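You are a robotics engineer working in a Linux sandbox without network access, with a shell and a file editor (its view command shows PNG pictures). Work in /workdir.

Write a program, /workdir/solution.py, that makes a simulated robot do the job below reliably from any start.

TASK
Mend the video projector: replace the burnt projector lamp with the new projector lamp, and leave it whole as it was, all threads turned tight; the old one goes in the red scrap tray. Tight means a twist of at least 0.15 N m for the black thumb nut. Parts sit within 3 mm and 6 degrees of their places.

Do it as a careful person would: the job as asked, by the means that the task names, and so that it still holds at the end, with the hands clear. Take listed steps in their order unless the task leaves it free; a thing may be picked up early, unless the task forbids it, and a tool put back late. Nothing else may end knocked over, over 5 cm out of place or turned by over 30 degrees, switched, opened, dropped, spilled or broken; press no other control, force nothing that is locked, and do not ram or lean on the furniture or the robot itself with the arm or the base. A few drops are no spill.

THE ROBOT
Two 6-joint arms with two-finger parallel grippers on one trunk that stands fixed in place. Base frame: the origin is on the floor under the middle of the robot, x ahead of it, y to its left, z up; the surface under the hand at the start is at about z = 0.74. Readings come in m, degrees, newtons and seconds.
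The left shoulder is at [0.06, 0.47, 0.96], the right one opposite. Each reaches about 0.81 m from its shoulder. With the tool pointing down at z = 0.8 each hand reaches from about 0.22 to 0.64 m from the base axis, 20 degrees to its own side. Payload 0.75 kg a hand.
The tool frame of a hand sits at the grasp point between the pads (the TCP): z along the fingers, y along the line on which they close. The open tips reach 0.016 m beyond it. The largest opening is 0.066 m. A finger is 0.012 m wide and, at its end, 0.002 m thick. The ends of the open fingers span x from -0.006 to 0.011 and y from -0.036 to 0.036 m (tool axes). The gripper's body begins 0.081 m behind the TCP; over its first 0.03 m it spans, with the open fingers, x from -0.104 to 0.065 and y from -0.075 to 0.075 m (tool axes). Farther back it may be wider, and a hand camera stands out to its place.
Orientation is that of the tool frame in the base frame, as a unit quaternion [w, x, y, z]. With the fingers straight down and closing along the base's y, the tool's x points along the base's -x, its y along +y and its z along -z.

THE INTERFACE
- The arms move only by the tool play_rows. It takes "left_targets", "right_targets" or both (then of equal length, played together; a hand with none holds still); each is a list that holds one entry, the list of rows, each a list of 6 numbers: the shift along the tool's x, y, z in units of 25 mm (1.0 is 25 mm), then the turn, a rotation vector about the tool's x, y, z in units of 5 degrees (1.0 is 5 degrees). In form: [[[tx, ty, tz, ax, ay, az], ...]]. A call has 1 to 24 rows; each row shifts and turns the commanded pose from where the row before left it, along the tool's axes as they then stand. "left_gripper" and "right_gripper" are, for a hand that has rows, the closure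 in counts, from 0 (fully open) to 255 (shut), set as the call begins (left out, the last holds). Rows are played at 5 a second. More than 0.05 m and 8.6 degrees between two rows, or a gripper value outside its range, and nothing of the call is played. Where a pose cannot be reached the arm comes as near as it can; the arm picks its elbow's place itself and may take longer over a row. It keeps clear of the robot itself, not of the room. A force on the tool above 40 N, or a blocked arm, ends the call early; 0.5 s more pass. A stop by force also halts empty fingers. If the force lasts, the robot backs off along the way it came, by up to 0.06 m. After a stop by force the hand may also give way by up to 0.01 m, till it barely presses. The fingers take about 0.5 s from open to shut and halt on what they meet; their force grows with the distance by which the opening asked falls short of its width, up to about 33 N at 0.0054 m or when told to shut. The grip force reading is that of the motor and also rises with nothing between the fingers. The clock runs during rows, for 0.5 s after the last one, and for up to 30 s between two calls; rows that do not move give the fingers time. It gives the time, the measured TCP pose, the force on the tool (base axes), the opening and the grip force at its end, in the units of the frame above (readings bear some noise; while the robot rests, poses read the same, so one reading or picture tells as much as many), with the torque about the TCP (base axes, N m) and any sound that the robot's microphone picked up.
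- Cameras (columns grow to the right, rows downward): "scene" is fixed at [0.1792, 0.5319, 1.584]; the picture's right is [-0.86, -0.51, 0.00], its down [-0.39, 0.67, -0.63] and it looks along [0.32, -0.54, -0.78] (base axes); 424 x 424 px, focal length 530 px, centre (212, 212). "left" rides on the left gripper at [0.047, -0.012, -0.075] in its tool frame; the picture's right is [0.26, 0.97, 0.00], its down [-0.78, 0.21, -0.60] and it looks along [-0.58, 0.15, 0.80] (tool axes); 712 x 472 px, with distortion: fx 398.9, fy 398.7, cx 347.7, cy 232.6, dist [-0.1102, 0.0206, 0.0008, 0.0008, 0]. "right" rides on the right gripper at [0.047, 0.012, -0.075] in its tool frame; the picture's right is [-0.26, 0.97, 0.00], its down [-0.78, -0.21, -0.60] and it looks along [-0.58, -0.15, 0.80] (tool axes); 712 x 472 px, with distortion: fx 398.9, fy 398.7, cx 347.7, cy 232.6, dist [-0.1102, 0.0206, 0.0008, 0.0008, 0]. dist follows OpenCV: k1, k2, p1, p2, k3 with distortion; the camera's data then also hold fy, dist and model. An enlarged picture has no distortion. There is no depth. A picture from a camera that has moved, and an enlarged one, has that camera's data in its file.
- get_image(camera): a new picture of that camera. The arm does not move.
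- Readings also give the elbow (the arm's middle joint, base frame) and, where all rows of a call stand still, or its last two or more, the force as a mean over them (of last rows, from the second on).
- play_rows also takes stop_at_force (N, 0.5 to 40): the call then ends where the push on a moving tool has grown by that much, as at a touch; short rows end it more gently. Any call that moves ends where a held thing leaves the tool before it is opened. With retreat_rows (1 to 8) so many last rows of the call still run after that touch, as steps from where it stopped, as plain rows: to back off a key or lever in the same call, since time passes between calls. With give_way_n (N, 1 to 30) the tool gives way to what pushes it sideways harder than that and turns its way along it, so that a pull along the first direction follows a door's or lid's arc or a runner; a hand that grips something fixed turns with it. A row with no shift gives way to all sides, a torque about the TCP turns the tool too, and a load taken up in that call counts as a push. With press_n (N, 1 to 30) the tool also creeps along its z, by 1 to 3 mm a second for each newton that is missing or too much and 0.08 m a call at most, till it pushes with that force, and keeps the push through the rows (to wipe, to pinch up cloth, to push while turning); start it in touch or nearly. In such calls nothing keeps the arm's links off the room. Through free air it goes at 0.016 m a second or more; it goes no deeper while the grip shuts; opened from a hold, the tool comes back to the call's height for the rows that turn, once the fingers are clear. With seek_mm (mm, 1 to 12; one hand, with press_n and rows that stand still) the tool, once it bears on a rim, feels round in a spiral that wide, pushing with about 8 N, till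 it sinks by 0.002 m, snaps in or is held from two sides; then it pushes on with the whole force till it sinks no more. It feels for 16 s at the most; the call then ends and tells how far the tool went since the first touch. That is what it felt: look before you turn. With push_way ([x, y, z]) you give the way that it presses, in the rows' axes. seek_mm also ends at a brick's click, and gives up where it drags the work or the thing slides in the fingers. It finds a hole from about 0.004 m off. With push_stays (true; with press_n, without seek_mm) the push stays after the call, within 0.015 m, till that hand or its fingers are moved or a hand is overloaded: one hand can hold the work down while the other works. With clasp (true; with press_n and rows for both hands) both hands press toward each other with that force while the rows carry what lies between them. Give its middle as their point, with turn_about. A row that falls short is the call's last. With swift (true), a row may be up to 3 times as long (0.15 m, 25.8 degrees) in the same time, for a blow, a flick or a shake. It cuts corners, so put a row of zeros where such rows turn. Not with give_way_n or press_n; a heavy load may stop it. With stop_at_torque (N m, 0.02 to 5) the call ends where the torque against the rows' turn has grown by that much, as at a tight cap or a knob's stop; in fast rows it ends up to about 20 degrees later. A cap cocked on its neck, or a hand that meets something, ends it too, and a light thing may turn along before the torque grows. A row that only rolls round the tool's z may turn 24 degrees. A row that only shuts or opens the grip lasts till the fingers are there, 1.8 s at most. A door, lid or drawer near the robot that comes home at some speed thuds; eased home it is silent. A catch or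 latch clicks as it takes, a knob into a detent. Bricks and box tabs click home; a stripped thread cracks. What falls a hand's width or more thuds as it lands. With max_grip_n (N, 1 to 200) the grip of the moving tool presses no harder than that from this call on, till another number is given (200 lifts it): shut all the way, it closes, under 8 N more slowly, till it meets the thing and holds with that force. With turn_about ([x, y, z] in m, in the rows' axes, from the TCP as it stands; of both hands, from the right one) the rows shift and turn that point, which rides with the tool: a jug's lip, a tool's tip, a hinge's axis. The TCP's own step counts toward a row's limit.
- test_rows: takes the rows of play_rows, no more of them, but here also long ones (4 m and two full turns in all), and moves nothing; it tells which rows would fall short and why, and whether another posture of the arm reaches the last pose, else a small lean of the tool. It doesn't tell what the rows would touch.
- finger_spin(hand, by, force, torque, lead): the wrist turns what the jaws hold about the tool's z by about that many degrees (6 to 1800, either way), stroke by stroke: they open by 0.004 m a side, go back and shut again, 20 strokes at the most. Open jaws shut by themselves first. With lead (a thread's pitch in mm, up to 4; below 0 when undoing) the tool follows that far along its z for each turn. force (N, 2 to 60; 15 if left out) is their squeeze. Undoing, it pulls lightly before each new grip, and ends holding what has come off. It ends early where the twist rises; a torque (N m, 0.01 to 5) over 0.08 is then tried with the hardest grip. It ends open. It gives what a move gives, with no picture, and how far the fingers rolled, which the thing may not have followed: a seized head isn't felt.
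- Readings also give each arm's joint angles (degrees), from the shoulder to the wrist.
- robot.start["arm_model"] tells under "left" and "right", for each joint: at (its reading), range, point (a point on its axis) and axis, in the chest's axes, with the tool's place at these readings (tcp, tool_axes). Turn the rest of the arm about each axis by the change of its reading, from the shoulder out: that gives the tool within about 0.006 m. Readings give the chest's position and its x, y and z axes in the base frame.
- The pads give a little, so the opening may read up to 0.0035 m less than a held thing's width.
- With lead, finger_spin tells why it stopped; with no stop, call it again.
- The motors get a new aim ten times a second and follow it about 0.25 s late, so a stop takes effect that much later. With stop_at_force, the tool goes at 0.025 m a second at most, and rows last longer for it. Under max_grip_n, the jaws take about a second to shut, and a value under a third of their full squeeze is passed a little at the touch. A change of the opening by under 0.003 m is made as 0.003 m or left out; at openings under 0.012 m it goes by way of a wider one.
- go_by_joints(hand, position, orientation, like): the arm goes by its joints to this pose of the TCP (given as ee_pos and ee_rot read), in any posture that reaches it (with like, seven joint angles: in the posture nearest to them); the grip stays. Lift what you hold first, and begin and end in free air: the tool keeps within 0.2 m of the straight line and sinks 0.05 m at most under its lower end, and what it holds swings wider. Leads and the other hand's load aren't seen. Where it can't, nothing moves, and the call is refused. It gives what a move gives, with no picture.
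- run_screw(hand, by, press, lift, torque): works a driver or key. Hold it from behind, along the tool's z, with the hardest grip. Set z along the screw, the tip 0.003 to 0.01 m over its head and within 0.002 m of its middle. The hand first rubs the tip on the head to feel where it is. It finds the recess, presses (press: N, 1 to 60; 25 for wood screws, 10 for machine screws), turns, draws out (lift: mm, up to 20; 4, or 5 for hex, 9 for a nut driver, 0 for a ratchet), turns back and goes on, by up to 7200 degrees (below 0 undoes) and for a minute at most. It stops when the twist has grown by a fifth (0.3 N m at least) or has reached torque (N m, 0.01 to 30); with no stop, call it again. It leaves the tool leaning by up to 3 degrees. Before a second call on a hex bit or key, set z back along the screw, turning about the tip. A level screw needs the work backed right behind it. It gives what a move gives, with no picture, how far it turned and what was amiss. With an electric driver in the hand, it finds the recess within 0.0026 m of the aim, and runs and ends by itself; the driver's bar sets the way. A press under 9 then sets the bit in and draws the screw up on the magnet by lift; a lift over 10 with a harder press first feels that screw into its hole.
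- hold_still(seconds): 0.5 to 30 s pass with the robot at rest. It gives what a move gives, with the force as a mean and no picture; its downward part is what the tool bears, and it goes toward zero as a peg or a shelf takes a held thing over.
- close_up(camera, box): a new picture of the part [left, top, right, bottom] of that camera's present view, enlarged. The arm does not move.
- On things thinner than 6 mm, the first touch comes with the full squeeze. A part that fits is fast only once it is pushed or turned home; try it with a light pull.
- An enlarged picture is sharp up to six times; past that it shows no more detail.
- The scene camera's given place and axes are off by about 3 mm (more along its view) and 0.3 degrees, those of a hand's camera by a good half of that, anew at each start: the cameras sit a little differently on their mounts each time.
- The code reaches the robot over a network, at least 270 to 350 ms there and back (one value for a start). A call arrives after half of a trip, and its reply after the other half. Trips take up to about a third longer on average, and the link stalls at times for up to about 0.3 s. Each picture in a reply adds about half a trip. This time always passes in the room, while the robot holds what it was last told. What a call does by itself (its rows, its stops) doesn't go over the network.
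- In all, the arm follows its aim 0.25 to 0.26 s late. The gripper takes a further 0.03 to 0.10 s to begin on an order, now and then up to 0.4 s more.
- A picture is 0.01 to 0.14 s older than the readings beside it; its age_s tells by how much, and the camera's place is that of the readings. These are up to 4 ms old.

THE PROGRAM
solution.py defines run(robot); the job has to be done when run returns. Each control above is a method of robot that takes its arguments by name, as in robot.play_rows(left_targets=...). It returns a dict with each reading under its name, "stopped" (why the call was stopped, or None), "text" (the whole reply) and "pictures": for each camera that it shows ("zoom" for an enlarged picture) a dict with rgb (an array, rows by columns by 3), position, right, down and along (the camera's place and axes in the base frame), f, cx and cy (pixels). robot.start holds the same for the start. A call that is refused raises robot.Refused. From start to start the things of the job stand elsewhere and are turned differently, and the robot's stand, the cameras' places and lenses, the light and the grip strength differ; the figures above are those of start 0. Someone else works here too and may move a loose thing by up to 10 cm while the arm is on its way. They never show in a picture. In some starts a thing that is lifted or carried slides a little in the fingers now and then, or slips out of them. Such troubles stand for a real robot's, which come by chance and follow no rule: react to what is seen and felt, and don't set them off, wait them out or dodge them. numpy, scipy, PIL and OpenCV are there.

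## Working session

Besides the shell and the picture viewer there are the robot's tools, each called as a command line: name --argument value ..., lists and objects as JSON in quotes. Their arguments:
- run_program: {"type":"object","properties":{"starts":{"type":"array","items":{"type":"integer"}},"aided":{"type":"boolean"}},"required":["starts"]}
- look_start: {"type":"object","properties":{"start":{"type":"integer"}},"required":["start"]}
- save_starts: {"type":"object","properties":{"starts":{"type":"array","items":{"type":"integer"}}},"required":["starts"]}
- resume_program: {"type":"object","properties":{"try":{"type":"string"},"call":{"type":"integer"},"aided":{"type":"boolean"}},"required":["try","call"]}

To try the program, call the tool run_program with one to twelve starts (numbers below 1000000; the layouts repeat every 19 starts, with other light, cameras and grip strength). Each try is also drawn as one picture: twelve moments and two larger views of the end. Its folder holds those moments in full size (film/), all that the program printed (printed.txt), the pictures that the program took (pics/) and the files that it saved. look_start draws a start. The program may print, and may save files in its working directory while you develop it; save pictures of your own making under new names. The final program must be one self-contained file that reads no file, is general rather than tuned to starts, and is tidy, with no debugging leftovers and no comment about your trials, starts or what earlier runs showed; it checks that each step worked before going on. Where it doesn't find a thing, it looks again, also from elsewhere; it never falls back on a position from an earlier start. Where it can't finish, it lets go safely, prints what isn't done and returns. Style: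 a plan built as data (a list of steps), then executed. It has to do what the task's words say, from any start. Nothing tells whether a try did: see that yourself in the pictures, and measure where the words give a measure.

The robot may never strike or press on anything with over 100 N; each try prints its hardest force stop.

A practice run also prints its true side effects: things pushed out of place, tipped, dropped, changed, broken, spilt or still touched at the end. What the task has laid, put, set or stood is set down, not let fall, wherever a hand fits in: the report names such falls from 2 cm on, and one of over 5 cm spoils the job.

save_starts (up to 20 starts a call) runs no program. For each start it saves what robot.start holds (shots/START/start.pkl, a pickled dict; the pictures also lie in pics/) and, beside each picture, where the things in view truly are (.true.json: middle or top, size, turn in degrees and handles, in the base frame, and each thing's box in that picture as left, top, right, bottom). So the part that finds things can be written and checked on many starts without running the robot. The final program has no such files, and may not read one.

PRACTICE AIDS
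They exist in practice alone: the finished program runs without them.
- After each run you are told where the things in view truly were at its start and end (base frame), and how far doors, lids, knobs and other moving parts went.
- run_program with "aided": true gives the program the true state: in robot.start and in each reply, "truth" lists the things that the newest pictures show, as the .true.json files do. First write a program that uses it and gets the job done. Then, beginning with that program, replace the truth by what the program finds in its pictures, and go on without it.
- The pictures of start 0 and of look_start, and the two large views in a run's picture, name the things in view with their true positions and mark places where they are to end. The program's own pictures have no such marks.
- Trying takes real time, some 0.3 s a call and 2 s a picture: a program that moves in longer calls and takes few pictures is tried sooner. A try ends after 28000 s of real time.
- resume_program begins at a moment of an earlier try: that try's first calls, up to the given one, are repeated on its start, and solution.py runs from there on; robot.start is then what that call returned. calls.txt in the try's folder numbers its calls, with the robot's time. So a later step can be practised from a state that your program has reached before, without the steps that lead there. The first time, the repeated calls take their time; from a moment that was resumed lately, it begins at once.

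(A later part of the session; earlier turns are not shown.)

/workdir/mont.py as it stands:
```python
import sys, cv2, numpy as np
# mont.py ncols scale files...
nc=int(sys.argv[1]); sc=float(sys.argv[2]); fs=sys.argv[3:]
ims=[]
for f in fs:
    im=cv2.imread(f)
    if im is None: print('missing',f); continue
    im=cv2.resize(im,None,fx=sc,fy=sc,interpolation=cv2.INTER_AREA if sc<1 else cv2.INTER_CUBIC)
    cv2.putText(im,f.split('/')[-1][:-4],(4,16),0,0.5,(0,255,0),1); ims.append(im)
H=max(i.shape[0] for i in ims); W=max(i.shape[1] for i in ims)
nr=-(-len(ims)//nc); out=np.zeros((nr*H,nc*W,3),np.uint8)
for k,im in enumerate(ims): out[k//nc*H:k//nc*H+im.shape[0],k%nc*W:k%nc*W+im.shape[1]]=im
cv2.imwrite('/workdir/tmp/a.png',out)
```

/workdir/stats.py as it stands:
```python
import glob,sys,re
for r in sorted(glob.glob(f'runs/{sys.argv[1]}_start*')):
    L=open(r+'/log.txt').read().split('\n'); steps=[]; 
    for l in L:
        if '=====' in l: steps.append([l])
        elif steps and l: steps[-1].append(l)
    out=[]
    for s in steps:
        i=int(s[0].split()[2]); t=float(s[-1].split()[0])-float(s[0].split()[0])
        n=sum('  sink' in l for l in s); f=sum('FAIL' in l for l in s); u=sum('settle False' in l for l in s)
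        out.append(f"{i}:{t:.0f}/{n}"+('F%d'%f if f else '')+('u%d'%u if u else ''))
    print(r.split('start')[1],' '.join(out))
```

run_program --starts '[190,193,195,196,197,198,199,201,202,203,206,208]'

```text
start 190: the program ran to its end; ended at 1375 s after 766 calls; force stops 0; side effects: none; picture: runs/023_start190/film.png
truly, at the start (base frame, m): new projector lamp middle [0.446, 0.273, 0.786], turned 65.0 degrees; grey lamp cover middle [0.447, -0.035, 0.848], turned -90.0 degrees; black thumb nut middle [0.447, 0.021, 0.858], turned -90.0 degrees; black thumb nut middle [0.447, -0.091, 0.858], turned -90.0 degrees; red scrap tray top [0.497, -0.225, 0.756], turned 90.0 degrees; video projector middle [0.439, 0.02, 0.807], turned -90.0 degrees; red scrap tray middle [0.497, -0.225, 0.766], turned -90.0 degrees; blue screen spray middle [0.272, -0.34, 0.795], turned -90.0 degrees; blue job board middle [0.507, 0.01, 0.746], turned -90.0 degrees; yellow swab tube middle [0.268, -0.398, 0.78], turned -90.0 degrees; green polish jar middle [0.272, 0.362, 0.769], turned -90.0 degrees; purple screen cloth middle [0.413, -0.4, 0.759], its own corners [[0.345, -0.31, 0.759], [0.418, -0.392, 0.741], [0.466, -0.446, 0.741], [0.441, -0.297, 0.74]], 24% lying open; projector leaflet middle [0.682, 0.01, 0.885], turned -90.0 degrees; red screen brush middle [0.268, 0.422, 0.785], turned -90.0 degrees; orange dust blower middle [0.582, -0.355, 0.792], turned -90.0 degrees
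truly, at the end (base frame, m): grey lamp cover middle [0.446, -0.035, 0.848], turned -91.0 degrees; black thumb nut middle [0.446, 0.02, 0.858], turned -150.0 degrees; black thumb nut middle [0.445, -0.092, 0.858], turned -53.0 degrees; burnt projector lamp middle [0.499, -0.226, 0.79], turned -90.0 degrees; red scrap tray top [0.497, -0.225, 0.756], turned 90.0 degrees; red screen brush middle [0.268, 0.422, 0.785], turned -90.0 degrees; yellow swab tube middle [0.268, -0.398, 0.78], turned -90.0 degrees; blue screen spray middle [0.272, -0.34, 0.795], turned -90.0 degrees; green polish jar middle [0.272, 0.362, 0.769], turned -90.0 degrees; purple screen cloth middle [0.413, -0.4, 0.759], its own corners [[0.345, -0.31, 0.759], [0.418, -0.392, 0.741], [0.466, -0.446, 0.741], [0.441, -0.297, 0.74]], 24% lying open; screen care caddy middle [0.452, 0.435, 0.755], turned -90.0 degrees; orange dust blower middle [0.582, -0.355, 0.792], turned -90.0 degrees; red scrap tray middle [0.497, -0.225, 0.766], turned -90.0 degrees
The right nut is tight, with a twist of 0.30 N m.
The left nut is tight, with a twist of 0.28 N m.

start 193: the program ran to its end; ended at 1327 s after 762 calls; force stops 0; side effects: none; picture: runs/023_start193/film.png
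truly, at the start (base frame, m): new projector lamp middle [0.457, 0.156, 0.786], turned -14.0 degrees; grey lamp cover middle [0.447, -0.135, 0.848], turned -90.0 degrees; black thumb nut middle [0.447, -0.079, 0.858], turned -90.0 degrees; black thumb nut middle [0.447, -0.191, 0.858], turned -90.0 degrees; red scrap tray top [0.497, -0.325, 0.756], turned 90.0 degrees; video projector middle [0.439, -0.08, 0.807], turned -90.0 degrees; green polish jar middle [0.272, 0.262, 0.769], turned -90.0 degrees; red screen brush middle [0.268, 0.322, 0.785], turned -90.0 degrees; blue job board middle [0.507, -0.09, 0.746], turned -90.0 degrees; blue screen spray middle [0.272, -0.44, 0.795], turned -90.0 degrees; red scrap tray middle [0.497, -0.325, 0.766], turned -90.0 degrees; screen care caddy middle [0.452, 0.335, 0.755], turned -90.0 degrees; yellow swab tube middle [0.268, -0.498, 0.78], turned -90.0 degrees; projector leaflet middle [0.682, -0.09, 0.885], turned -90.0 degrees; purple screen cloth middle [0.413, -0.5, 0.759], its own corners [[0.345, -0.41, 0.759], [0.418, -0.492, 0.741], [0.466, -0.546, 0.741], [0.441, -0.397, 0.74]], 24% lying open; orange dust blower middle [0.582, -0.455, 0.792], turned -90.0 degrees
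truly, at the end (base frame, m): new projector lamp middle [0.445, -0.135, 0.812], turned -91.0 degrees; orange retaining bar middle [0.444, -0.137, 0.839], turned -90.0 degrees; grey lamp cover middle [0.444, -0.135, 0.848], turned -91.0 degrees; black thumb nut middle [0.445, -0.08, 0.858], turned -84.0 degrees; black thumb nut middle [0.444, -0.192, 0.858], turned -33.0 degrees; burnt projector lamp middle [0.498, -0.325, 0.79], turned -90.0 degrees; blue screen spray middle [0.272, -0.44, 0.795], turned -90.0 degrees; yellow swab tube middle [0.268, -0.498, 0.78], turned -90.0 degrees; red screen brush middle [0.268, 0.322, 0.785], turned -90.0 degrees; purple screen cloth middle [0.413, -0.5, 0.759], its own corners [[0.345, -0.41, 0.759], [0.418, -0.492, 0.741], [0.466, -0.546, 0.741], [0.441, -0.397, 0.74]], 24% lying open; grey replacement remote middle [0.337, 0.555, 0.749], turned 2.0 degrees; green polish jar middle [0.272, 0.262, 0.769], turned -90.0 degrees; screen care caddy middle [0.452, 0.335, 0.755], turned -90.0 degrees; red scrap tray middle [0.497, -0.325, 0.766], turned -90.0 degrees; orange dust blower middle [0.582, -0.455, 0.792], turned -90.0 degrees; red tape gun middle [0.411, 0.66, 0.769], turned 0.0 degrees
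The right nut is tight, with a twist of 0.30 N m.
The left nut is tight, with a twist of 0.30 N m.

start 195: the program ran to its end; ended at 1367 s after 770 calls; force stops 0; side effects: none; picture: runs/023_start195/film.png
truly, at the start (base frame, m): new projector lamp middle [0.438, 0.373, 0.786], turned -9.0 degrees; grey lamp cover middle [0.447, 0.065, 0.848], turned -90.0 degrees; black thumb nut middle [0.447, 0.121, 0.858], turned -90.0 degrees; black thumb nut middle [0.447, 0.009, 0.858], turned -90.0 degrees; red scrap tray top [0.497, -0.125, 0.756], turned 90.0 degrees; video projector middle [0.439, 0.12, 0.807], turned -90.0 degrees; blue screen spray middle [0.272, -0.24, 0.795], turned -90.0 degrees; yellow swab tube middle [0.268, -0.298, 0.78], turned -90.0 degrees; red scrap tray middle [0.497, -0.125, 0.766], turned -90.0 degrees; blue job board middle [0.507, 0.11, 0.746], turned -90.0 degrees; green polish jar middle [0.272, 0.462, 0.769], turned -90.0 degrees; purple screen cloth middle [0.413, -0.3, 0.759], its own corners [[0.345, -0.21, 0.759], [0.418, -0.292, 0.741], [0.466, -0.346, 0.741], [0.441, -0.197, 0.74]], 24% lying open; red screen brush middle [0.268, 0.522, 0.785], turned -90.0 degrees; projector leaflet middle [0.682, 0.11, 0.885], turned -90.0 degrees; orange dust blower middle [0.582, -0.255, 0.792], turned -90.0 degrees
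truly, at the end (base frame, m): grey lamp cover middle [0.444, 0.064, 0.848], turned -92.0 degrees; black thumb nut middle [0.445, 0.119, 0.858], turned -49.0 degrees; black thumb nut middle [0.443, 0.007, 0.858], turned -70.0 degrees; burnt projector lamp middle [0.499, -0.125, 0.79], turned -89.0 degrees; green polish jar middle [0.272, 0.462, 0.769], turned -90.0 degrees; red screen brush middle [0.268, 0.522, 0.785], turned -90.0 degrees; yellow swab tube middle [0.268, -0.298, 0.78], turned -90.0 degrees; purple screen cloth middle [0.413, -0.3, 0.759], its own corners [[0.345, -0.21, 0.759], [0.418, -0.292, 0.741], [0.466, -0.346, 0.741], [0.441, -0.197, 0.74]], 24% lying open; blue screen spray middle [0.272, -0.24, 0.795], turned -90.0 degrees; screen care caddy middle [0.452, 0.535, 0.755], turned -90.0 degrees; orange dust blower middle [0.582, -0.255, 0.792], turned -90.0 degrees; video projector middle [0.437, 0.118, 0.807], turned -91.0 degrees; red scrap tray middle [0.497, -0.125, 0.766], turned -90.0 degrees
The right nut is tight, with a twist of 0.29 N m.
The left nut is tight, with a twist of 0.21 N m.

start 196: the program ran to its end; ended at 1345 s after 739 calls; force stops 0; side effects: none; picture: runs/023_start196/film.png
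truly, at the start (base frame, m): new projector lamp middle [0.593, 0.176, 0.786], turned -108.0 degrees; grey lamp cover middle [0.497, -0.135, 0.848], turned -90.0 degrees; black thumb nut middle [0.497, -0.079, 0.858], turned -90.0 degrees; black thumb nut middle [0.497, -0.191, 0.858], turned -90.0 degrees; red scrap tray top [0.547, -0.325, 0.756], turned 90.0 degrees; red scrap tray middle [0.547, -0.325, 0.766], turned -90.0 degrees; purple screen cloth middle [0.463, -0.5, 0.759], its own corners [[0.395, -0.41, 0.759], [0.468, -0.492, 0.741], [0.516, -0.546, 0.741], [0.491, -0.397, 0.74]], 24% lying open; yellow swab tube middle [0.318, -0.498, 0.78], turned -90.0 degrees; video projector middle [0.489, -0.08, 0.807], turned -90.0 degrees; green polish jar middle [0.322, 0.262, 0.769], turned -90.0 degrees; orange dust blower middle [0.632, -0.455, 0.792], turned -90.0 degrees; red screen brush middle [0.318, 0.322, 0.785], turned -90.0 degrees; blue job board middle [0.557, -0.09, 0.746], turned -90.0 degrees; projector leaflet middle [0.732, -0.09, 0.885], turned -90.0 degrees
truly, at the end (base frame, m): new projector lamp middle [0.497, -0.136, 0.812], turned -90.0 degrees; orange retaining bar middle [0.497, -0.136, 0.839], turned -90.0 degrees; grey lamp cover middle [0.497, -0.136, 0.848], turned -90.0 degrees; black thumb nut middle [0.496, -0.08, 0.858], turned -109.0 degrees; black thumb nut middle [0.496, -0.192, 0.858], turned -37.0 degrees; burnt projector lamp middle [0.546, -0.324, 0.79], turned -89.0 degrees; red scrap tray top [0.547, -0.325, 0.756], turned 90.0 degrees; blue screen spray middle [0.322, -0.44, 0.795], turned -90.0 degrees; yellow swab tube middle [0.318, -0.498, 0.78], turned -90.0 degrees; purple screen cloth middle [0.463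, -0.5, 0.759], its own corners [[0.395, -0.41, 0.759], [0.468, -0.492, 0.741], [0.516, -0.546, 0.741], [0.491, -0.397, 0.74]], 24% lying open; red scrap tray middle [0.547, -0.325, 0.766], turned -90.0 degrees; orange dust blower middle [0.632, -0.455, 0.792], turned -90.0 degrees; video projector middle [0.488, -0.081, 0.807], turned -90.0 degrees
The right nut is tight, with a twist of 0.32 N m.
The left nut is tight, with a twist of 0.30 N m.

start 197: the program ran to its end; ended at 1330 s after 741 calls; force stops 0; side effects: none; picture: runs/023_start197/film.png
truly, at the start (base frame, m): new projector lamp middle [0.439, 0.115, 0.786], turned -14.0 degrees; grey lamp cover middle [0.447, -0.135, 0.848], turned -90.0 degrees; black thumb nut middle [0.447, -0.079, 0.858], turned -90.0 degrees; black thumb nut middle [0.447, -0.191, 0.858], turned -90.0 degrees; red scrap tray top [0.497, -0.325, 0.756], turned 90.0 degrees; video projector middle [0.439, -0.08, 0.807], turned -90.0 degrees; green polish jar middle [0.272, 0.262, 0.769], turned -90.0 degrees; red screen brush middle [0.268, 0.322, 0.785], turned -90.0 degrees; blue job board middle [0.507, -0.09, 0.746], turned -90.0 degrees; blue screen spray middle [0.272, -0.44, 0.795], turned -90.0 degrees; red scrap tray middle [0.497, -0.325, 0.766], turned -90.0 degrees; screen care caddy middle [0.452, 0.335, 0.755], turned -90.0 degrees; yellow swab tube middle [0.268, -0.498, 0.78], turned -90.0 degrees; projector leaflet middle [0.682, -0.09, 0.885], turned -90.0 degrees; purple screen cloth middle [0.413, -0.5, 0.759], its own corners [[0.345, -0.409, 0.759], [0.418, -0.491, 0.741], [0.466, -0.545, 0.741], [0.442, -0.397, 0.74]], 24% lying open
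truly, at the end (base frame, m): new projector lamp middle [0.445, -0.136, 0.812], turned -91.0 degrees; orange retaining bar middle [0.445, -0.137, 0.839], turned -90.0 degrees; grey lamp cover middle [0.446, -0.137, 0.848], turned -91.0 degrees; black thumb nut middle [0.446, -0.08, 0.858], turned -55.0 degrees; black thumb nut middle [0.445, -0.192, 0.858], turned -40.0 degrees; burnt projector lamp middle [0.499, -0.325, 0.79], turned -90.0 degrees; blue screen spray middle [0.272, -0.44, 0.795], turned -90.0 degrees; yellow swab tube middle [0.268, -0.498, 0.78], turned -90.0 degrees; purple screen cloth middle [0.413, -0.5, 0.759], its own corners [[0.345, -0.409, 0.759], [0.418, -0.491, 0.741], [0.466, -0.545, 0.741], [0.442, -0.397, 0.74]], 24% lying open; green polish jar middle [0.272, 0.262, 0.769], turned -90.0 degrees; screen care caddy middle [0.452, 0.335, 0.755], turned -90.0 degrees; red scrap tray middle [0.497, -0.325, 0.766], turned -90.0 degrees; orange dust blower middle [0.582, -0.455, 0.792], turned -90.0 degrees; red tape gun middle [0.41, 0.66, 0.769], turned 0.0 degrees; caddy leaflet middle [0.697, 0.44, 0.873], turned -90.0 degrees; video projector middle [0.438, -0.081, 0.807], turned -91.0 degrees
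Trouble: the bar isn't where it was.
Trouble: the fingers don't get down at the bar.
Trouble: the bar isn't where it was.
The right nut is tight, with a twist of 0.29 N m.
The left nut is tight, with a twist of 0.31 N m.

start 198: the program ran to its end; ended at 1331 s after 722 calls; force stops 0; side effects: none; picture: runs/023_start198/film.png
truly, at the start (base frame, m): new projector lamp middle [0.492, 0.266, 0.786], turned -52.0 degrees; grey lamp cover middle [0.447, -0.035, 0.848], turned -90.0 degrees; black thumb nut middle [0.447, 0.021, 0.858], turned -90.0 degrees; black thumb nut middle [0.447, -0.091, 0.858], turned -90.0 degrees; red scrap tray top [0.497, -0.225, 0.756], turned 90.0 degrees; video projector middle [0.439, 0.02, 0.807], turned -90.0 degrees; blue screen spray middle [0.272, -0.34, 0.795], turned -90.0 degrees; red scrap tray middle [0.497, -0.225, 0.766], turned -90.0 degrees; yellow swab tube middle [0.268, -0.398, 0.78], turned -90.0 degrees; blue job board middle [0.507, 0.01, 0.746], turned -90.0 degrees; green polish jar middle [0.272, 0.362, 0.769], turned -90.0 degrees; purple screen cloth middle [0.413, -0.4, 0.759], its own corners [[0.345, -0.309, 0.759], [0.418, -0.391, 0.741], [0.466, -0.445, 0.741], [0.441, -0.297, 0.74]], 24% lying open; red screen brush middle [0.268, 0.422, 0.785], turned -90.0 degrees; orange dust blower middle [0.582, -0.355, 0.792], turned -90.0 degrees; projector leaflet middle [0.682, 0.01, 0.885], turned -90.0 degrees; screen care caddy middle [0.452, 0.435, 0.755], turned -90.0 degrees
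truly, at the end (base frame, m): grey lamp cover middle [0.447, -0.035, 0.848], turned -90.0 degrees; black thumb nut middle [0.446, 0.022, 0.858], turned -151.0 degrees; black thumb nut middle [0.446, -0.09, 0.858], turned -54.0 degrees; burnt projector lamp middle [0.497, -0.223, 0.79], turned -90.0 degrees; red screen brush middle [0.268, 0.422, 0.785], turned -90.0 degrees; yellow swab tube middle [0.268, -0.398, 0.78], turned -90.0 degrees; blue screen spray middle [0.272, -0.34, 0.795], turned -90.0 degrees; green polish jar middle [0.272, 0.362, 0.769], turned -90.0 degrees; purple screen cloth middle [0.413, -0.4, 0.759], its own corners [[0.345, -0.309, 0.759], [0.418, -0.391, 0.741], [0.466, -0.445, 0.741], [0.441, -0.297, 0.74]], 24% lying open; screen care caddy middle [0.452, 0.435, 0.755], turned -90.0 degrees; orange dust blower middle [0.582, -0.355, 0.792], turned -90.0 degrees; red scrap tray middle [0.497, -0.225, 0.766], turned -90.0 degrees; caddy leaflet middle [0.696, 0.54, 0.873], turned -90.0 degrees
The right nut is tight, with a twist of 0.42 N m.
The left nut is tight, with a twist of 0.36 N m.

start 199: the program ran to its end; ended at 1298 s after 736 calls; force stops 0; side effects: none; picture: runs/023_start199/film.png
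truly, at the start (base frame, m): new projector lamp middle [0.435, 0.315, 0.786], turned -26.0 degrees; grey lamp cover middle [0.447, 0.015, 0.848], turned -90.0 degrees; black thumb nut middle [0.447, 0.071, 0.858], turned -90.0 degrees; black thumb nut middle [0.447, -0.041, 0.858], turned -90.0 degrees; red scrap tray top [0.497, -0.175, 0.756], turned 90.0 degrees; video projector middle [0.439, 0.07, 0.807], turned -90.0 degrees; blue screen spray middle [0.272, -0.29, 0.795], turned -90.0 degrees; green polish jar middle [0.272, 0.412, 0.769], turned -90.0 degrees; blue job board middle [0.507, 0.06, 0.746], turned -90.0 degrees; red scrap tray middle [0.497, -0.175, 0.766], turned -90.0 degrees; yellow swab tube middle [0.268, -0.348, 0.78], turned -90.0 degrees; red screen brush middle [0.268, 0.472, 0.785], turned -90.0 degrees; projector leaflet middle [0.682, 0.06, 0.885], turned -90.0 degrees; purple screen cloth middle [0.413, -0.35, 0.759], its own corners [[0.345, -0.259, 0.759], [0.418, -0.341, 0.741], [0.466, -0.395, 0.741], [0.441, -0.247, 0.74]], 24% lying open
truly, at the end (base frame, m): grey lamp cover middle [0.445, 0.014, 0.848], turned -92.0 degrees; black thumb nut middle [0.446, 0.069, 0.858], turned -54.0 degrees; black thumb nut middle [0.444, -0.043, 0.858], turned -138.0 degrees; burnt projector lamp middle [0.5, -0.172, 0.79], turned -89.0 degrees; red screen brush middle [0.268, 0.472, 0.785], turned -90.0 degrees; yellow swab tube middle [0.268, -0.348, 0.78], turned -90.0 degrees; green polish jar middle [0.272, 0.412, 0.769], turned -90.0 degrees; purple screen cloth middle [0.413, -0.35, 0.759], its own corners [[0.345, -0.259, 0.759], [0.418, -0.341, 0.741], [0.466, -0.395, 0.741], [0.441, -0.247, 0.74]], 24% lying open; screen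 care caddy middle [0.452, 0.485, 0.755], turned -90.0 degrees; orange dust blower middle [0.582, -0.305, 0.792], turned -90.0 degrees; grey replacement remote middle [0.337, 0.705, 0.749], turned 2.0 degrees; red scrap tray middle [0.497, -0.175, 0.766], turned -90.0 degrees; video projector middle [0.438, 0.069, 0.807], turned -91.0 degrees; caddy leaflet middle [0.696, 0.59, 0.873], turned -90.0 degrees
The right nut is tight, with a twist of 0.28 N m.
The left nut is tight, with a twist of 0.28 N m.

start 201: the program ran to its end; ended at 1235 s after 704 calls; force stops 0; side effects: none; picture: runs/023_start201/film.png
truly, at the start (base frame, m): new projector lamp middle [0.56, 0.323, 0.786], turned 7.0 degrees; grey lamp cover middle [0.447, 0.015, 0.848], turned -90.0 degrees; black thumb nut middle [0.447, 0.071, 0.858], turned -90.0 degrees; black thumb nut middle [0.447, -0.041, 0.858], turned -90.0 degrees; red scrap tray top [0.497, -0.175, 0.756], turned 90.0 degrees; video projector middle [0.439, 0.07, 0.807], turned -90.0 degrees; blue job board middle [0.507, 0.06, 0.746], turned -90.0 degrees; red scrap tray middle [0.497, -0.175, 0.766], turned -90.0 degrees; blue screen spray middle [0.272, -0.29, 0.795], turned -90.0 degrees; green polish jar middle [0.272, 0.412, 0.769], turned -90.0 degrees; projector leaflet middle [0.682, 0.06, 0.885], turned -90.0 degrees; yellow swab tube middle [0.268, -0.348, 0.78], turned -90.0 degrees; purple screen cloth middle [0.413, -0.35, 0.759], its own corners [[0.345, -0.26, 0.759], [0.418, -0.342, 0.741], [0.466, -0.396, 0.741], [0.441, -0.247, 0.74]], 24% lying open; orange dust blower middle [0.582, -0.305, 0.792], turned -90.0 degrees; screen care caddy middle [0.452, 0.485, 0.755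], turned -90.0 degrees
truly, at the end (base frame, m): grey lamp cover middle [0.447, 0.014, 0.848], turned -89.0 degrees; black thumb nut middle [0.447, 0.071, 0.858], turned -54.0 degrees; black thumb nut middle [0.447, -0.041, 0.858], turned -39.0 degrees; burnt projector lamp middle [0.494, -0.171, 0.79], turned -89.0 degrees; red scrap tray top [0.497, -0.175, 0.756], turned 90.0 degrees; red screen brush middle [0.268, 0.472, 0.785], turned -90.0 degrees; yellow swab tube middle [0.268, -0.348, 0.78], turned -90.0 degrees; green polish jar middle [0.272, 0.412, 0.769], turned -90.0 degrees; blue screen spray middle [0.272, -0.29, 0.795], turned -90.0 degrees; purple screen cloth middle [0.413, -0.35, 0.759], its own corners [[0.345, -0.26, 0.759], [0.418, -0.342, 0.741], [0.466, -0.396, 0.741], [0.441, -0.247, 0.74]], 24% lying open; screen care caddy middle [0.452, 0.485, 0.755], turned -90.0 degrees; orange dust blower middle [0.582, -0.305, 0.792], turned -90.0 degrees; red scrap tray middle [0.497, -0.175, 0.766], turned -90.0 degrees; grey replacement remote middle [0.337, 0.705, 0.749], turned 2.0 degrees; video projector middle [0.439, 0.07, 0.807], turned -90.0 degrees; caddy leaflet middle [0.697, 0.59, 0.873], turned -90.0 degrees
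The right nut is tight, with a twist of 0.43 N m.
The left nut is tight, with a twist of 0.35 N m.

start 202: the program ran to its end; ended at 1384 s after 760 calls; force stops 0; side effects: none; picture: runs/023_start202/film.png
truly, at the start (base frame, m): new projector lamp middle [0.429, 0.324, 0.786], turned -175.0 degrees; grey lamp cover middle [0.447, 0.015, 0.848], turned -90.0 degrees; black thumb nut middle [0.447, 0.071, 0.858], turned -90.0 degrees; black thumb nut middle [0.447, -0.041, 0.858], turned -90.0 degrees; red scrap tray top [0.497, -0.175, 0.756], turned 90.0 degrees; video projector middle [0.439, 0.07, 0.807], turned -90.0 degrees; blue screen spray middle [0.272, -0.29, 0.795], turned -90.0 degrees; blue job board middle [0.507, 0.06, 0.746], turned -90.0 degrees; green polish jar middle [0.272, 0.412, 0.769], turned -90.0 degrees; yellow swab tube middle [0.268, -0.348, 0.78], turned -90.0 degrees; red scrap tray middle [0.497, -0.175, 0.766], turned -90.0 degrees; red screen brush middle [0.268, 0.472, 0.785], turned -90.0 degrees; projector leaflet middle [0.682, 0.06, 0.885], turned -90.0 degrees; purple screen cloth middle [0.413, -0.35, 0.759], its own corners [[0.345, -0.26, 0.759], [0.418, -0.342, 0.741], [0.466, -0.396, 0.741], [0.441, -0.247, 0.74]], 24% lying open
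truly, at the end (base frame, m): grey lamp cover middle [0.442, 0.012, 0.848], turned -92.0 degrees; black thumb nut middle [0.444, 0.069, 0.858], turned -54.0 degrees; black thumb nut middle [0.441, -0.043, 0.858], turned -103.0 degrees; burnt projector lamp middle [0.489, -0.177, 0.79], turned -91.0 degrees; red screen brush middle [0.268, 0.472, 0.785], turned -90.0 degrees; green polish jar middle [0.272, 0.412, 0.769], turned -90.0 degrees; purple screen cloth middle [0.413, -0.35, 0.759], its own corners [[0.345, -0.26, 0.759], [0.418, -0.342, 0.741], [0.466, -0.396, 0.741], [0.441, -0.247, 0.74]], 24% lying open; screen care caddy middle [0.452, 0.485, 0.755], turned -90.0 degrees; orange dust blower middle [0.582, -0.305, 0.792], turned -90.0 degrees; grey replacement remote middle [0.337, 0.705, 0.749], turned 2.0 degrees; red scrap tray middle [0.497, -0.175, 0.766], turned -90.0 degrees; video projector middle [0.436, 0.068, 0.807], turned -91.0 degrees
The right nut is tight, with a twist of 0.37 N m.
The left nut is tight, with a twist of 0.29 N m.

start 203: the program ran to its end; ended at 538 s after 270 calls; force stops 0; side effects: none; picture: runs/023_start203/film.png
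truly, at the start (base frame, m): new projector lamp middle [0.465, 0.137, 0.786], turned -155.0 degrees; grey lamp cover middle [0.447, -0.135, 0.848], turned -90.0 degrees; black thumb nut middle [0.447, -0.079, 0.858], turned -90.0 degrees; black thumb nut middle [0.447, -0.191, 0.858], turned -90.0 degrees; red scrap tray top [0.497, -0.325, 0.756], turned 90.0 degrees; blue screen spray middle [0.272, -0.44, 0.795], turned -90.0 degrees; red scrap tray middle [0.497, -0.325, 0.766], turned -90.0 degrees; yellow swab tube middle [0.268, -0.498, 0.78], turned -90.0 degrees; purple screen cloth middle [0.413, -0.5, 0.759], its own corners [[0.345, -0.41, 0.759], [0.418, -0.492, 0.741], [0.466, -0.546, 0.741], [0.441, -0.397, 0.74]], 24% lying open; video projector middle [0.439, -0.08, 0.807], turned -90.0 degrees; orange dust blower middle [0.582, -0.455, 0.792], turned -90.0 degrees; green polish jar middle [0.272, 0.262, 0.769], turned -90.0 degrees; blue job board middle [0.507, -0.09, 0.746], turned -90.0 degrees; red screen brush middle [0.268, 0.322, 0.785], turned -90.0 degrees; projector leaflet middle [0.682, -0.09, 0.885], turned -90.0 degrees
truly, at the end (base frame, m): new projector lamp middle [0.465, 0.137, 0.786], turned -155.0 degrees; grey lamp cover middle [0.439, -0.138, 0.861], turned -90.0 degrees; black thumb nut middle [0.27, -0.257, 0.759], turned -11.0 degrees; black thumb nut middle [0.269, -0.302, 0.759], turned -3.0 degrees; red scrap tray top [0.497, -0.325, 0.756], turned 90.0 degrees; blue screen spray middle [0.272, -0.44, 0.795], turned -90.0 degrees; yellow swab tube middle [0.268, -0.498, 0.78], turned -90.0 degrees; red screen brush middle [0.268, 0.322, 0.785], turned -90.0 degrees; purple screen cloth middle [0.413, -0.5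, 0.759], its own corners [[0.345, -0.41, 0.759], [0.418, -0.492, 0.741], [0.466, -0.546, 0.741], [0.441, -0.397, 0.74]], 24% lying open; green polish jar middle [0.272, 0.262, 0.769], turned -90.0 degrees; screen care caddy middle [0.452, 0.335, 0.755], turned -90.0 degrees; red scrap tray middle [0.497, -0.325, 0.766], turned -90.0 degrees; orange dust blower middle [0.582, -0.455, 0.792], turned -90.0 degrees; caddy leaflet middle [0.697, 0.44, 0.873], turned -90.0 degrees; video projector middle [0.439, -0.08, 0.807], turned -90.0 degrees
Trouble: the right arm was stopped in row 5 (right hand): the held thing left the tool; the commanded pose is now the measured one.
Trouble: the cover is not to be seen.
Trouble: the cover is not to be seen.
Trouble: the cover is not to be seen.
Not done 5 lay_aside ['cover']

start 206: the program ran to its end; ended at 1264 s after 738 calls; force stops 0; side effects: none; picture: runs/023_start206/film.png
truly, at the start (base frame, m): new projector lamp middle [0.402, 0.135, 0.786], turned -75.0 degrees; grey lamp cover middle [0.447, -0.135, 0.848], turned -90.0 degrees; black thumb nut middle [0.447, -0.079, 0.858], turned -90.0 degrees; black thumb nut middle [0.447, -0.191, 0.858], turned -90.0 degrees; red scrap tray top [0.497, -0.325, 0.756], turned 90.0 degrees; red scrap tray middle [0.497, -0.325, 0.766], turned -90.0 degrees; blue screen spray middle [0.272, -0.44, 0.795], turned -90.0 degrees; video projector middle [0.439, -0.08, 0.807], turned -90.0 degrees; yellow swab tube middle [0.268, -0.498, 0.78], turned -90.0 degrees; purple screen cloth middle [0.413, -0.5, 0.759], its own corners [[0.345, -0.41, 0.759], [0.418, -0.492, 0.741], [0.466, -0.546, 0.741], [0.441, -0.397, 0.74]], 24% lying open;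 blue job board middle [0.507, -0.09, 0.746], turned -90.0 degrees; orange dust blower middle [0.582, -0.455, 0.792], turned -90.0 degrees; green polish jar middle [0.272, 0.262, 0.769], turned -90.0 degrees; projector leaflet middle [0.682, -0.09, 0.885], turned -90.0 degrees; red screen brush middle [0.268, 0.322, 0.785], turned -90.0 degrees
truly, at the end (base frame, m): new projector lamp middle [0.446, -0.135, 0.812], turned -91.0 degrees; orange retaining bar middle [0.447, -0.135, 0.839], turned -90.0 degrees; grey lamp cover middle [0.447, -0.135, 0.848], turned -90.0 degrees; black thumb nut middle [0.446, -0.08, 0.858], turned -52.0 degrees; black thumb nut middle [0.446, -0.192, 0.858], turned -63.0 degrees; burnt projector lamp middle [0.497, -0.326, 0.79], turned -91.0 degrees; blue screen spray middle [0.272, -0.44, 0.795], turned -90.0 degrees; yellow swab tube middle [0.268, -0.498, 0.78], turned -90.0 degrees; red screen brush middle [0.268, 0.322, 0.785], turned -90.0 degrees; purple screen cloth middle [0.413, -0.5, 0.759], its own corners [[0.345, -0.41, 0.759], [0.418, -0.492, 0.741], [0.466, -0.546, 0.741], [0.441, -0.397, 0.74]], 24% lying open; green polish jar middle [0.272, 0.262, 0.769], turned -90.0 degrees; screen care caddy middle [0.452, 0.335, 0.755], turned -90.0 degrees; red scrap tray middle [0.497, -0.325, 0.766], turned -90.0 degrees; orange dust blower middle [0.582, -0.455, 0.792], turned -90.0 degrees; caddy leaflet middle [0.697, 0.44, 0.873], turned -90.0 degrees; video projector middle [0.438, -0.081, 0.807], turned -90.0 degrees
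The right nut is tight, with a twist of 0.33 N m.
The left nut is tight, with a twist of 0.29 N m.

start 208: the program ran to its end; ended at 682 s after 360 calls; force stops 0; side effects: none; picture: runs/023_start208/film.png
truly, at the start (base frame, m): new projector lamp middle [0.508, 0.206, 0.786], turned 22.0 degrees; grey lamp cover middle [0.497, -0.085, 0.848], turned -90.0 degrees; black thumb nut middle [0.497, -0.029, 0.858], turned -90.0 degrees; black thumb nut middle [0.497, -0.141, 0.858], turned -90.0 degrees; red scrap tray top [0.547, -0.275, 0.756], turned 90.0 degrees; blue screen spray middle [0.322, -0.39, 0.795], turned -90.0 degrees; video projector middle [0.489, -0.03, 0.807], turned -90.0 degrees; red scrap tray middle [0.547, -0.275, 0.766], turned -90.0 degrees; yellow swab tube middle [0.318, -0.448, 0.78], turned -90.0 degrees; green polish jar middle [0.322, 0.312, 0.769], turned -90.0 degrees; purple screen cloth middle [0.463, -0.45, 0.759], its own corners [[0.395, -0.36, 0.759], [0.468, -0.442, 0.741], [0.516, -0.496, 0.741], [0.491, -0.347, 0.74]], 24% lying open; blue job board middle [0.557, -0.04, 0.746], turned -90.0 degrees; red screen brush middle [0.318, 0.372, 0.785], turned -90.0 degrees; orange dust blower middle [0.632, -0.405, 0.792], turned -90.0 degrees
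truly, at the end (base frame, m): new projector lamp middle [0.347, 0.183, 0.786], turned -84.0 degrees; orange retaining bar middle [0.329, 0.071, 0.761], turned -90.0 degrees; grey lamp cover middle [0.329, -0.088, 0.77], turned -90.0 degrees; black thumb nut middle [0.315, -0.191, 0.759], turned -86.0 degrees; black thumb nut middle [0.315, -0.25, 0.759], turned -1.0 degrees; burnt projector lamp middle [0.553, -0.281, 0.79], turned -90.0 degrees; red scrap tray top [0.547, -0.275, 0.756], turned 90.0 degrees; red screen brush middle [0.318, 0.372, 0.785], turned -90.0 degrees; blue screen spray middle [0.322, -0.39, 0.795], turned -90.0 degrees; yellow swab tube middle [0.318, -0.448, 0.78], turned -90.0 degrees; green polish jar middle [0.322, 0.312, 0.769], turned -90.0 degrees; purple screen cloth middle [0.463, -0.45, 0.759], its own corners [[0.395, -0.36, 0.759], [0.468, -0.442, 0.741], [0.516, -0.496, 0.741], [0.491, -0.347, 0.74]], 24% lying open; screen care caddy middle [0.502, 0.385, 0.755], turned -90.0 degrees; red scrap tray middle [0.547, -0.275, 0.766], turned -90.0 degrees; orange dust blower middle [0.632, -0.405, 0.792], turned -90.0 degrees
Trouble: there is no room to lay the new lamp down.
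Trouble: there is no room to lay the new lamp down.
Trouble: there is no room to lay the new lamp down.
Trouble: there is no room to lay the new lamp down.
Not done 8 fit ['new lamp']
```

```bash
cd /workdir && python3 stats.py 023; ls runs/023_start203 | grep -v '^v' ; sed -n '/===== 5/,$p' runs/023_start203/log.txt | cut -c1-170 | head -40
```

```text
190 0:22/0 1:156/8 2:42/2 3:179/9 4:46/2 5:55/2 6:47/2 7:55/2 8:149/5 9:59/2 10:59/2 11:49/2 12:190/8 13:63/2F1 14:177/7 15:9/0
193 0:31/0 1:151/8 2:42/2 3:155/8 4:43/2 5:42/2 6:42/2 7:55/2 8:122/4 9:65/2u1 10:50/2 11:50/2 12:190/7 13:51/2 14:214/8 15:9/0
195 0:19/0 1:190/10 2:43/2 3:164/8 4:43/2 5:39/2 6:50/2 7:113/4 8:82/2u1 9:68/2 10:61/2F1 11:67/3 12:165/7 13:60/2 14:175/7 15:9/0
196 0:21/0 1:159/8 2:43/2 3:169/8 4:46/2 5:47/2 6:43/2 7:58/2 8:151/4F1 9:58/2 10:58/2 11:52/2 12:178/7 13:52/2 14:181/7 15:6/0
197 0:20/0 1:152/8 2:41/2 3:163/8 4:40/2 5:42/2 6:40/2 7:53/2 8:120/4 9:128/3F3 10:55/2 11:50/2 12:176/7 13:50/2 14:178/7 15:5/0
198 0:19/0 1:162/8 2:46/2 3:195/9 4:38/2 5:47/2 6:43/2 7:55/2 8:138/4u1 9:62/2 10:67/2u1 11:48/2 12:160/7 13:46/2 14:181/8 15:6/0
199 0:19/0 1:178/9 2:41/2 3:163/8 4:41/2 5:43/2 6:42/2 7:64/2F2 8:66/2 9:61/2u1 10:89/3F2 11:49/2 12:190/8 13:52/2 14:174/7 15:8/0
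201 0:20/0 1:149/8 2:45/2 3:158/8 4:42/2 5:44/2 6:47/2 7:56/2 8:66/2 9:56/2 10:76/3 11:73/2F1u1 12:154/7 13:56/2u1 14:171/7 15:6/0
202 0:20/0 1:158/8 2:42/2 3:175/8 4:47/2 5:48/2 6:46/2 7:116/4 8:70/2 9:61/2 10:62/2 11:56/2 12:206/7 13:67/3 14:183/7 15:9/0
203 0:20/0 1:157/8 2:41/2 3:161/8 4:42/2 5:104/1F18
206 0:20/0 1:152/8 2:39/2 3:155/8 4:42/2 5:39/2 6:42/2 7:49/2 8:120/4 9:55/2 10:91/5 11:55/3 12:162/7 13:54/2F1 14:166/7 15:6/0
208 0:21/0 1:157/8 2:42/2 3:165/8 4:45/2 5:41/2 6:50/2 7:77/2F3 8:71/2
calls.txt
ck0.pkl
ck1.pkl
ck2.pkl
ck3.pkl
ck4.pkl
ck5.pkl
film
film.png
log.txt
pics
printed.txt
solution.py
trace.pkl
trace.txt
 432.9 ===== 5 lay_aside ['cover']
 432.9   grip cover ('right', 0, 0)
 439.5 v032 sight r cover 0.91/286 0.91/287 OK err [ 4.3 14.8  1.2][ 1.7 -1.2 -1.9] moved [ 0.4 -0.4] 0.2
 442.2 v033 sight r cover 0.93/229 0.94/231 OK err [ 4.3 14.8  1.2][ 1.6 -1.1 -1.9] moved [0.2 0.3] 0.2
 447.9   sink 3 [-0.8 -0.1 -1.9][0.1 0.9 0.4] F [0.7, 2.0, 1.8]
 452.0 v034 load cover 1.00/180 change [ 0.1  0.0 -0.2][-0.0 -0.3  0.3]
 452.0   spot cover [ -90.0 -180.0]
 455.1   !! play_rows stopped in row 5 (right hand): the held thing left the tool; the commanded pose is now the measured one [] 
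 455.1 PRINT Trouble: the right arm was stopped in row 5 (right hand): the held thing left the tool; the commanded pose is now the measured one.
 460.4   grip cover ('right', 0, 0)
 462.2 v035 sight r cover 0.21/70 0.30/91 FAIL err [ 4.3 14.8  1.2][ 1.6 -1.1 -1.9] moved [0.0 0.0] 0.0
 465.3 v036 sight r cover 0.24/95 0.41/157 FAIL err [ 4.3 14.8  1.2][ 1.6 -1.1 -1.9] moved [0.0 0.0] 0.0
 469.6 v037 sight r cover 0.51/116 0.62/142 FAIL err [ 4.3 14.8  1.2][ 1.6 -1.1 -1.9] moved [0.0 0.0] 0.0
 474.9 v038 sight r cover 0.53/87 0.34/125 FAIL err [ 4.3 14.8  1.2][ 1.6 -1.1 -1.9] moved [0.0 0.0] 0.0
 478.9 v039 sight r cover 0.33/127 0.52/199 FAIL err [ 4.3 14.8  1.2][ 1.6 -1.1 -1.9] moved [0.0 0.0] 0.0
 483.0 v040 sight r cover 0.30/109 0.39/142 FAIL err [ 4.3 14.8  1.2][ 1.6 -1.1 -1.9] moved [0.0 0.0] 0.0
 483.0 PRINT Trouble: the cover is not to be seen.
 483.0   grip cover ('right', 0, 0)
 487.4 v041 sight r cover 0.22/70 0.34/100 FAIL err [ 4.3 14.8  1.2][ 1.6 -1.1 -1.9] moved [0.0 0.0] 0.0
 490.7 v042 sight r cover 0.24/93 0.42/158 FAIL err [ 4.3 14.8  1.2][ 1.6 -1.1 -1.9] moved [0.0 0.0] 0.0
 494.8 v043 sight r cover 0.50/112 0.62/141 FAIL err [ 4.3 14.8  1.2][ 1.6 -1.1 -1.9] moved [0.0 0.0] 0.0
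 499.6 v044 sight r cover 0.29/53 0.50/85 FAIL err [ 4.3 14.8  1.2][ 1.6 -1.1 -1.9] moved [0.0 0.0] 0.0
 503.5 v045 sight r cover 0.33/129 0.51/193 FAIL err [ 4.3 14.8  1.2][ 1.6 -1.1 -1.9] moved [0.0 0.0] 0.0
 507.5 v046 sight r cover 0.29/104 0.39/143 FAIL err [ 4.3 14.8  1.2][ 1.6 -1.1 -1.9] moved [0.0 0.0] 0.0
 507.5 PRINT Trouble: the cover is not to be seen.
 507.5   grip cover ('right', 0, 0)
 511.4 v047 sight r cover 0.20/66 0.34/99 FAIL err [ 4.3 14.8  1.2][ 1.6 -1.1 -1.9] moved [0.0 0.0] 0.0
 514.4 v048 sight r cover 0.25/96 0.41/156 FAIL err [ 4.3 14.8  1.2][ 1.6 -1.1 -1.9] moved [0.0 0.0] 0.0
 518.4 v049 sight r cover 0.50/115 0.62/141 FAIL err [ 4.3 14.8  1.2][ 1.6 -1.1 -1.9] moved [0.0 0.0] 0.0
 523.2 v050 sight r cover 0.30/55 0.37/84 FAIL err [ 4.3 14.8  1.2][ 1.6 -1.1 -1.9] moved [0.0 0.0] 0.0
 527.0 v051 sight r cover 0.32/125 0.52/197 FAIL err [ 4.3 14.8  1.2][ 1.6 -1.1 -1.9] moved [0.0 0.0] 0.0
 530.9 v052 sight r cover 0.28/104 0.40/146 FAIL err [ 4.3 14.8  1.2][ 1.6 -1.1 -1.9] moved [0.0 0.0] 0.0
 530.9 PRINT Trouble: the cover is not to be seen.
 537.4 PRINT Not done 5 lay_aside ['cover']
```

```bash
cd /workdir && sed -n '/===== 5/,$p' runs/023_start208/log.txt | grep -E "=====|grip|spot|PRINT|FAIL|!!" | cut -c1-170 | head -60; echo; sed -n '/===== 9/,/===== 10/p' runs/023_start197/log.txt | cut -c1-170
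```

```text
 442.8 ===== 5 lay_aside ['cover']
 442.8   grip cover ('right', 6, 0)
 461.8   spot cover [-165.0    0.0]
 483.9 ===== 6 lay_aside ['bar']
 483.9   grip bar ('right', 6, 0)
 505.2   spot bar [-165.0  165.0]
 533.5 ===== 7 scrap ['old lamp']
 533.5   grip old lamp ('right', 0, 90)
 533.5   grip old lamp ('right', 0, 90)
 566.2 v045 sight r tray 0.59/19 0.90/26 FAIL err [  5.1 -14.9  -1.0][-0.4 -0.9 -3.7] moved [0.0 0.0] 0.0
 570.1 v046 sight r tray 0.75/21 0.75/21 FAIL err [  5.1 -14.9  -1.0][-0.4 -0.9 -3.7] moved [0.0 0.0] 0.0
 573.3 v047 sight r tray 0.79/38 0.81/38 FAIL err [  5.1 -14.9  -1.0][-0.4 -0.9 -3.7] moved [0.0 0.0] 0.0
 610.7 ===== 8 fit ['new lamp']
 610.7   grip new lamp ('right', 0, 90)
 610.7   grip new lamp None
 610.7   grip new lamp ('left', 0, -90)
 633.7   grip new lamp None
 633.7   grip new lamp None
 633.7   grip new lamp None
 633.7   grip new lamp None
 633.7   grip new lamp None
 633.7   grip new lamp None
 633.7   grip new lamp None
 633.7   grip new lamp None
 633.7   grip new lamp None
 633.7   grip new lamp None
 633.7   grip new lamp None
 633.7   grip new lamp None
 633.7   grip new lamp None
 633.7   grip new lamp None
 633.7   grip new lamp None
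 633.7   grip new lamp None
 633.7   grip new lamp None
 633.7   grip new lamp None
 633.7   grip new lamp None
 633.7   grip new lamp None
 633.7   grip new lamp None
 633.7   grip new lamp None
 633.7   grip new lamp None
 633.7   grip new lamp None
 633.7   grip new lamp None
 633.7   grip new lamp None
 633.7   grip new lamp None
 633.7   grip new lamp None
 633.7   grip new lamp None
 633.7   grip new lamp None
 633.7   grip new lamp None
 633.7   grip new lamp None
 633.7 PRINT Trouble: there is no room to lay the new lamp down.
 633.7   grip new lamp ('right', 0, 90)
 633.7   grip new lamp None
 633.7   grip new lamp None
 633.7   grip new lamp None
 633.7   grip new lamp None
 633.7   grip new lamp None
 633.7   grip new lamp None
 633.7   grip new lamp None
 633.7   grip new lamp None
 633.7   grip new lamp None
 633.7   grip new lamp None

 681.6 ===== 9 fit ['bar']
 681.6   grip bar ('right', 0, 0)
 681.6   grip bar ('right', 0, 0)
 689.5 v060 sight r bar 0.99/152 0.99/152 OK err [-7.3 10.1 -0.1][ 1.2 -2.1  1.5] moved [ 0.3 -0.3] 0.1
 692.1 v061 sight r bar 0.00/0 0.09/7 FAIL err [-7.3 10.1 -0.1][ 1.2 -2.1  1.5] moved [0.0 0.0] 0.0
 692.1 PRINT Trouble: the bar isn't where it was.
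 698.1   grip bar ('right', 0, 0)
 698.1   grip bar ('right', 0, 0)
 699.5 v062 sight r bar 0.01/2 0.09/10 FAIL err [-7.3 10.1 -0.1][ 1.2 -2.1  1.5] moved [0.0 0.0] 0.0
 706.0 v063 sight r bar 0.05/7 0.97/150 OK err [-7.3 10.1  3.1][ 1.3 -1.9  1.5] moved [52.0 74.1] -3.6
 706.0   grip bar None
 706.0   grip bar ('right', 0, 0)
 712.4 v064 sight r bar 0.93/142 0.93/142 OK err [-7.3 10.1 -0.1][ 1.6 -2.2  1.5] moved [-2.6  0.6] 0.4
 714.8 v065 sight r bar 0.97/124 0.98/125 OK err [-7.3 10.1 -0.4][ 1.6 -2.2  1.5] moved [0.1 0.3] -0.1
 720.8   sink 3 [-2.8  3.0  5.1][-0.7 -2.0  0.5] F [-6.6, -3.1, 11.4]
 720.8 PRINT Trouble: the fingers don't get down at the bar.
 727.0   grip bar ('right', 0, 0)
 727.0   grip bar None
 727.0   grip bar ('right', 0, -180)
 739.0 v066 sight r bar 0.64/69 0.64/69 OK err [-7.3 10.1 -0.5][ 1.7 -2.5  1.5] moved [-0.4  0.7] 0.3
 741.5 v067 sight r bar 0.38/14 0.00/0 FAIL err [-7.3 10.1 -0.5][ 1.7 -2.5  1.5] moved [0.0 0.0] 0.0
 741.5 PRINT Trouble: the bar isn't where it was.
 747.5   grip bar ('right', 0, 0)
 747.5   grip bar None
 747.5   grip bar ('right', 6, 0)
 759.2 v068 sight r bar 0.93/143 0.92/141 OK err [-7.3 10.1 -0.2][ 1.9 -2.2  1.5] moved [ 1.3 -0.3] -0.5
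 761.8 v069 sight r bar 0.94/134 0.94/134 OK err [-7.3 10.1 -0.2][ 1.9 -2.1  1.5] moved [ 0.0 -0.1] -0.0
 764.2   settle True 1 [ 0.2 -0.7 -0.5][ 0.2 -0.2 -0.1]
 769.0   sink 3 [-0.3 -1.0 -0.5][ 0.2 -0.1  0.0] F [-0.6, -0.7, 2.8]
 772.8 v070 load bar 0.98/105 change [0.2 0.1 0.5][-0.1  3.3 -0.3]
 780.6 v071 sight r projector 0.93/220 0.94/222 OK err [-7.3 10.1  0.9][ 1.5 -1.9  1.5] moved [0.8 0.7] -0.2
 780.6 v071 load bar 0.93/99 change [-0.4 -0.7  1.1][ 1.6 -3.8 -0.4]
 784.6   settle True 2 [-0.2 -0.3 -1.0][0.1 0.2 0.1]
 784.6 v072 load bar 0.95/102 change [0.0 0.0 0.0][0.0 0.0 0.0]
 784.6 v072 sight r projector 0.92/170 0.93/172 OK err [-7.3 10.1  1.0][ 1.4 -2.1  1.5] moved [-0.5 -0.0] 0.2
 802.9   sink 11 [ 1.1 -0.1 -0.1][ 0.2 -0.5  0.3] F [-3.3, -1.8, 10.9]
 809.3 v073 sight r projector 0.93/198 0.93/198 OK err [-7.3 10.1  1.4][ 1.2 -2.1  1.5] moved [ 0.1 -0.1] 0.0
 809.3 v073 stands bar 0.81/124 [ 0.2 -0.7  0.1][ 0.0 -0.4  0.0]
 809.3 ===== 10 fit ['cover']
```

```bash
cd /workdir && python3 mont.py 3 0.7 runs/023_start203/v034.jpg runs/023_start203/v035.jpg runs/023_start203/v036.jpg runs/023_start203/v037.jpg runs/023_start203/v038.jpg runs/023_start203/v039.jpg; sed -n '/ 44[0-9]\.\| 45[0-9]\.\| 46[0-1]\./p' runs/023_start203/trace.txt | awk '$1>446 && $1<462' | cut -c1-200
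```

```text
 446.4 r steer<sink<straddle      n 3 z 873.1 off [ 1.1 -0.1  0.4][-0.0 -0.2 -0.1] aim-q  0.04  0.36  0.40  0.54 -0.41  0.17 F [1 1 1] w38.0 M0.05
 447.9 r steer<sink<straddle      n 3 z 868.6 off [-0.9 -0.1 -1.7][0.1 0.2 0.4] aim-q  0.05  0.34  0.09  0.37 -0.15 -0.00 F [1 2 2] w38.0 M-0.07
 450.1 r fingers<pick<lay_aside   n 6 z 868.0 off [-1.1 -0.9 -2.3][-0.0  0.2  0.4] aim-q  0.07  0.39 -0.12  0.46 -0.06 -0.01 F [0 0 3] w11.1 M0.02
 452.0 r move<lift_to<pick        n 5 z 894.7 off [-2.4 -1.3 -4.3][-0.3  0.5  0.0] aim-q  0.02 -0.84 -1.46  0.40  0.28 -0.05 F [ 0  0 -4] w11.1 M-0.01
 455.1 r move<lift_to<go_over     n 5 z 928.1 off [0.0 0.0 0.0][-0.0  0.0  0.0] aim-q  0.22 -0.29 -1.11  0.30  0.18  0.25 F [-1  0  0] w0.0 M-0.01
 456.8 r fingers<back_off<attempt n 4 z 933.1 off [1.9 2.2 5.0][ 0.5 -0.2 -0.0] aim-q  0.26 -0.41  0.09  0.09 -0.42  0.32 F [-4 -4 -3] w38.0 M0.04
 458.9 r move<lift_to<rise        n 6 z 977.5 off [ 0.1  0.8 -3.6][ 0.1  0.1 -0.1] aim-q  0.24  0.01 -0.73 -0.03  0.30  0.18 F [-4 -4 -3] w38.0 M0.05
 460.4 r fingers<rise<back_off    n 2 z 978.5 off [-0.3  1.3 -2.6][ 0.1  0.2 -0.1] aim-q  0.20 -0.08 -0.38 -0.11 -0.05  0.14 F [-2 -1 -1] w66.0 M-0.01
```

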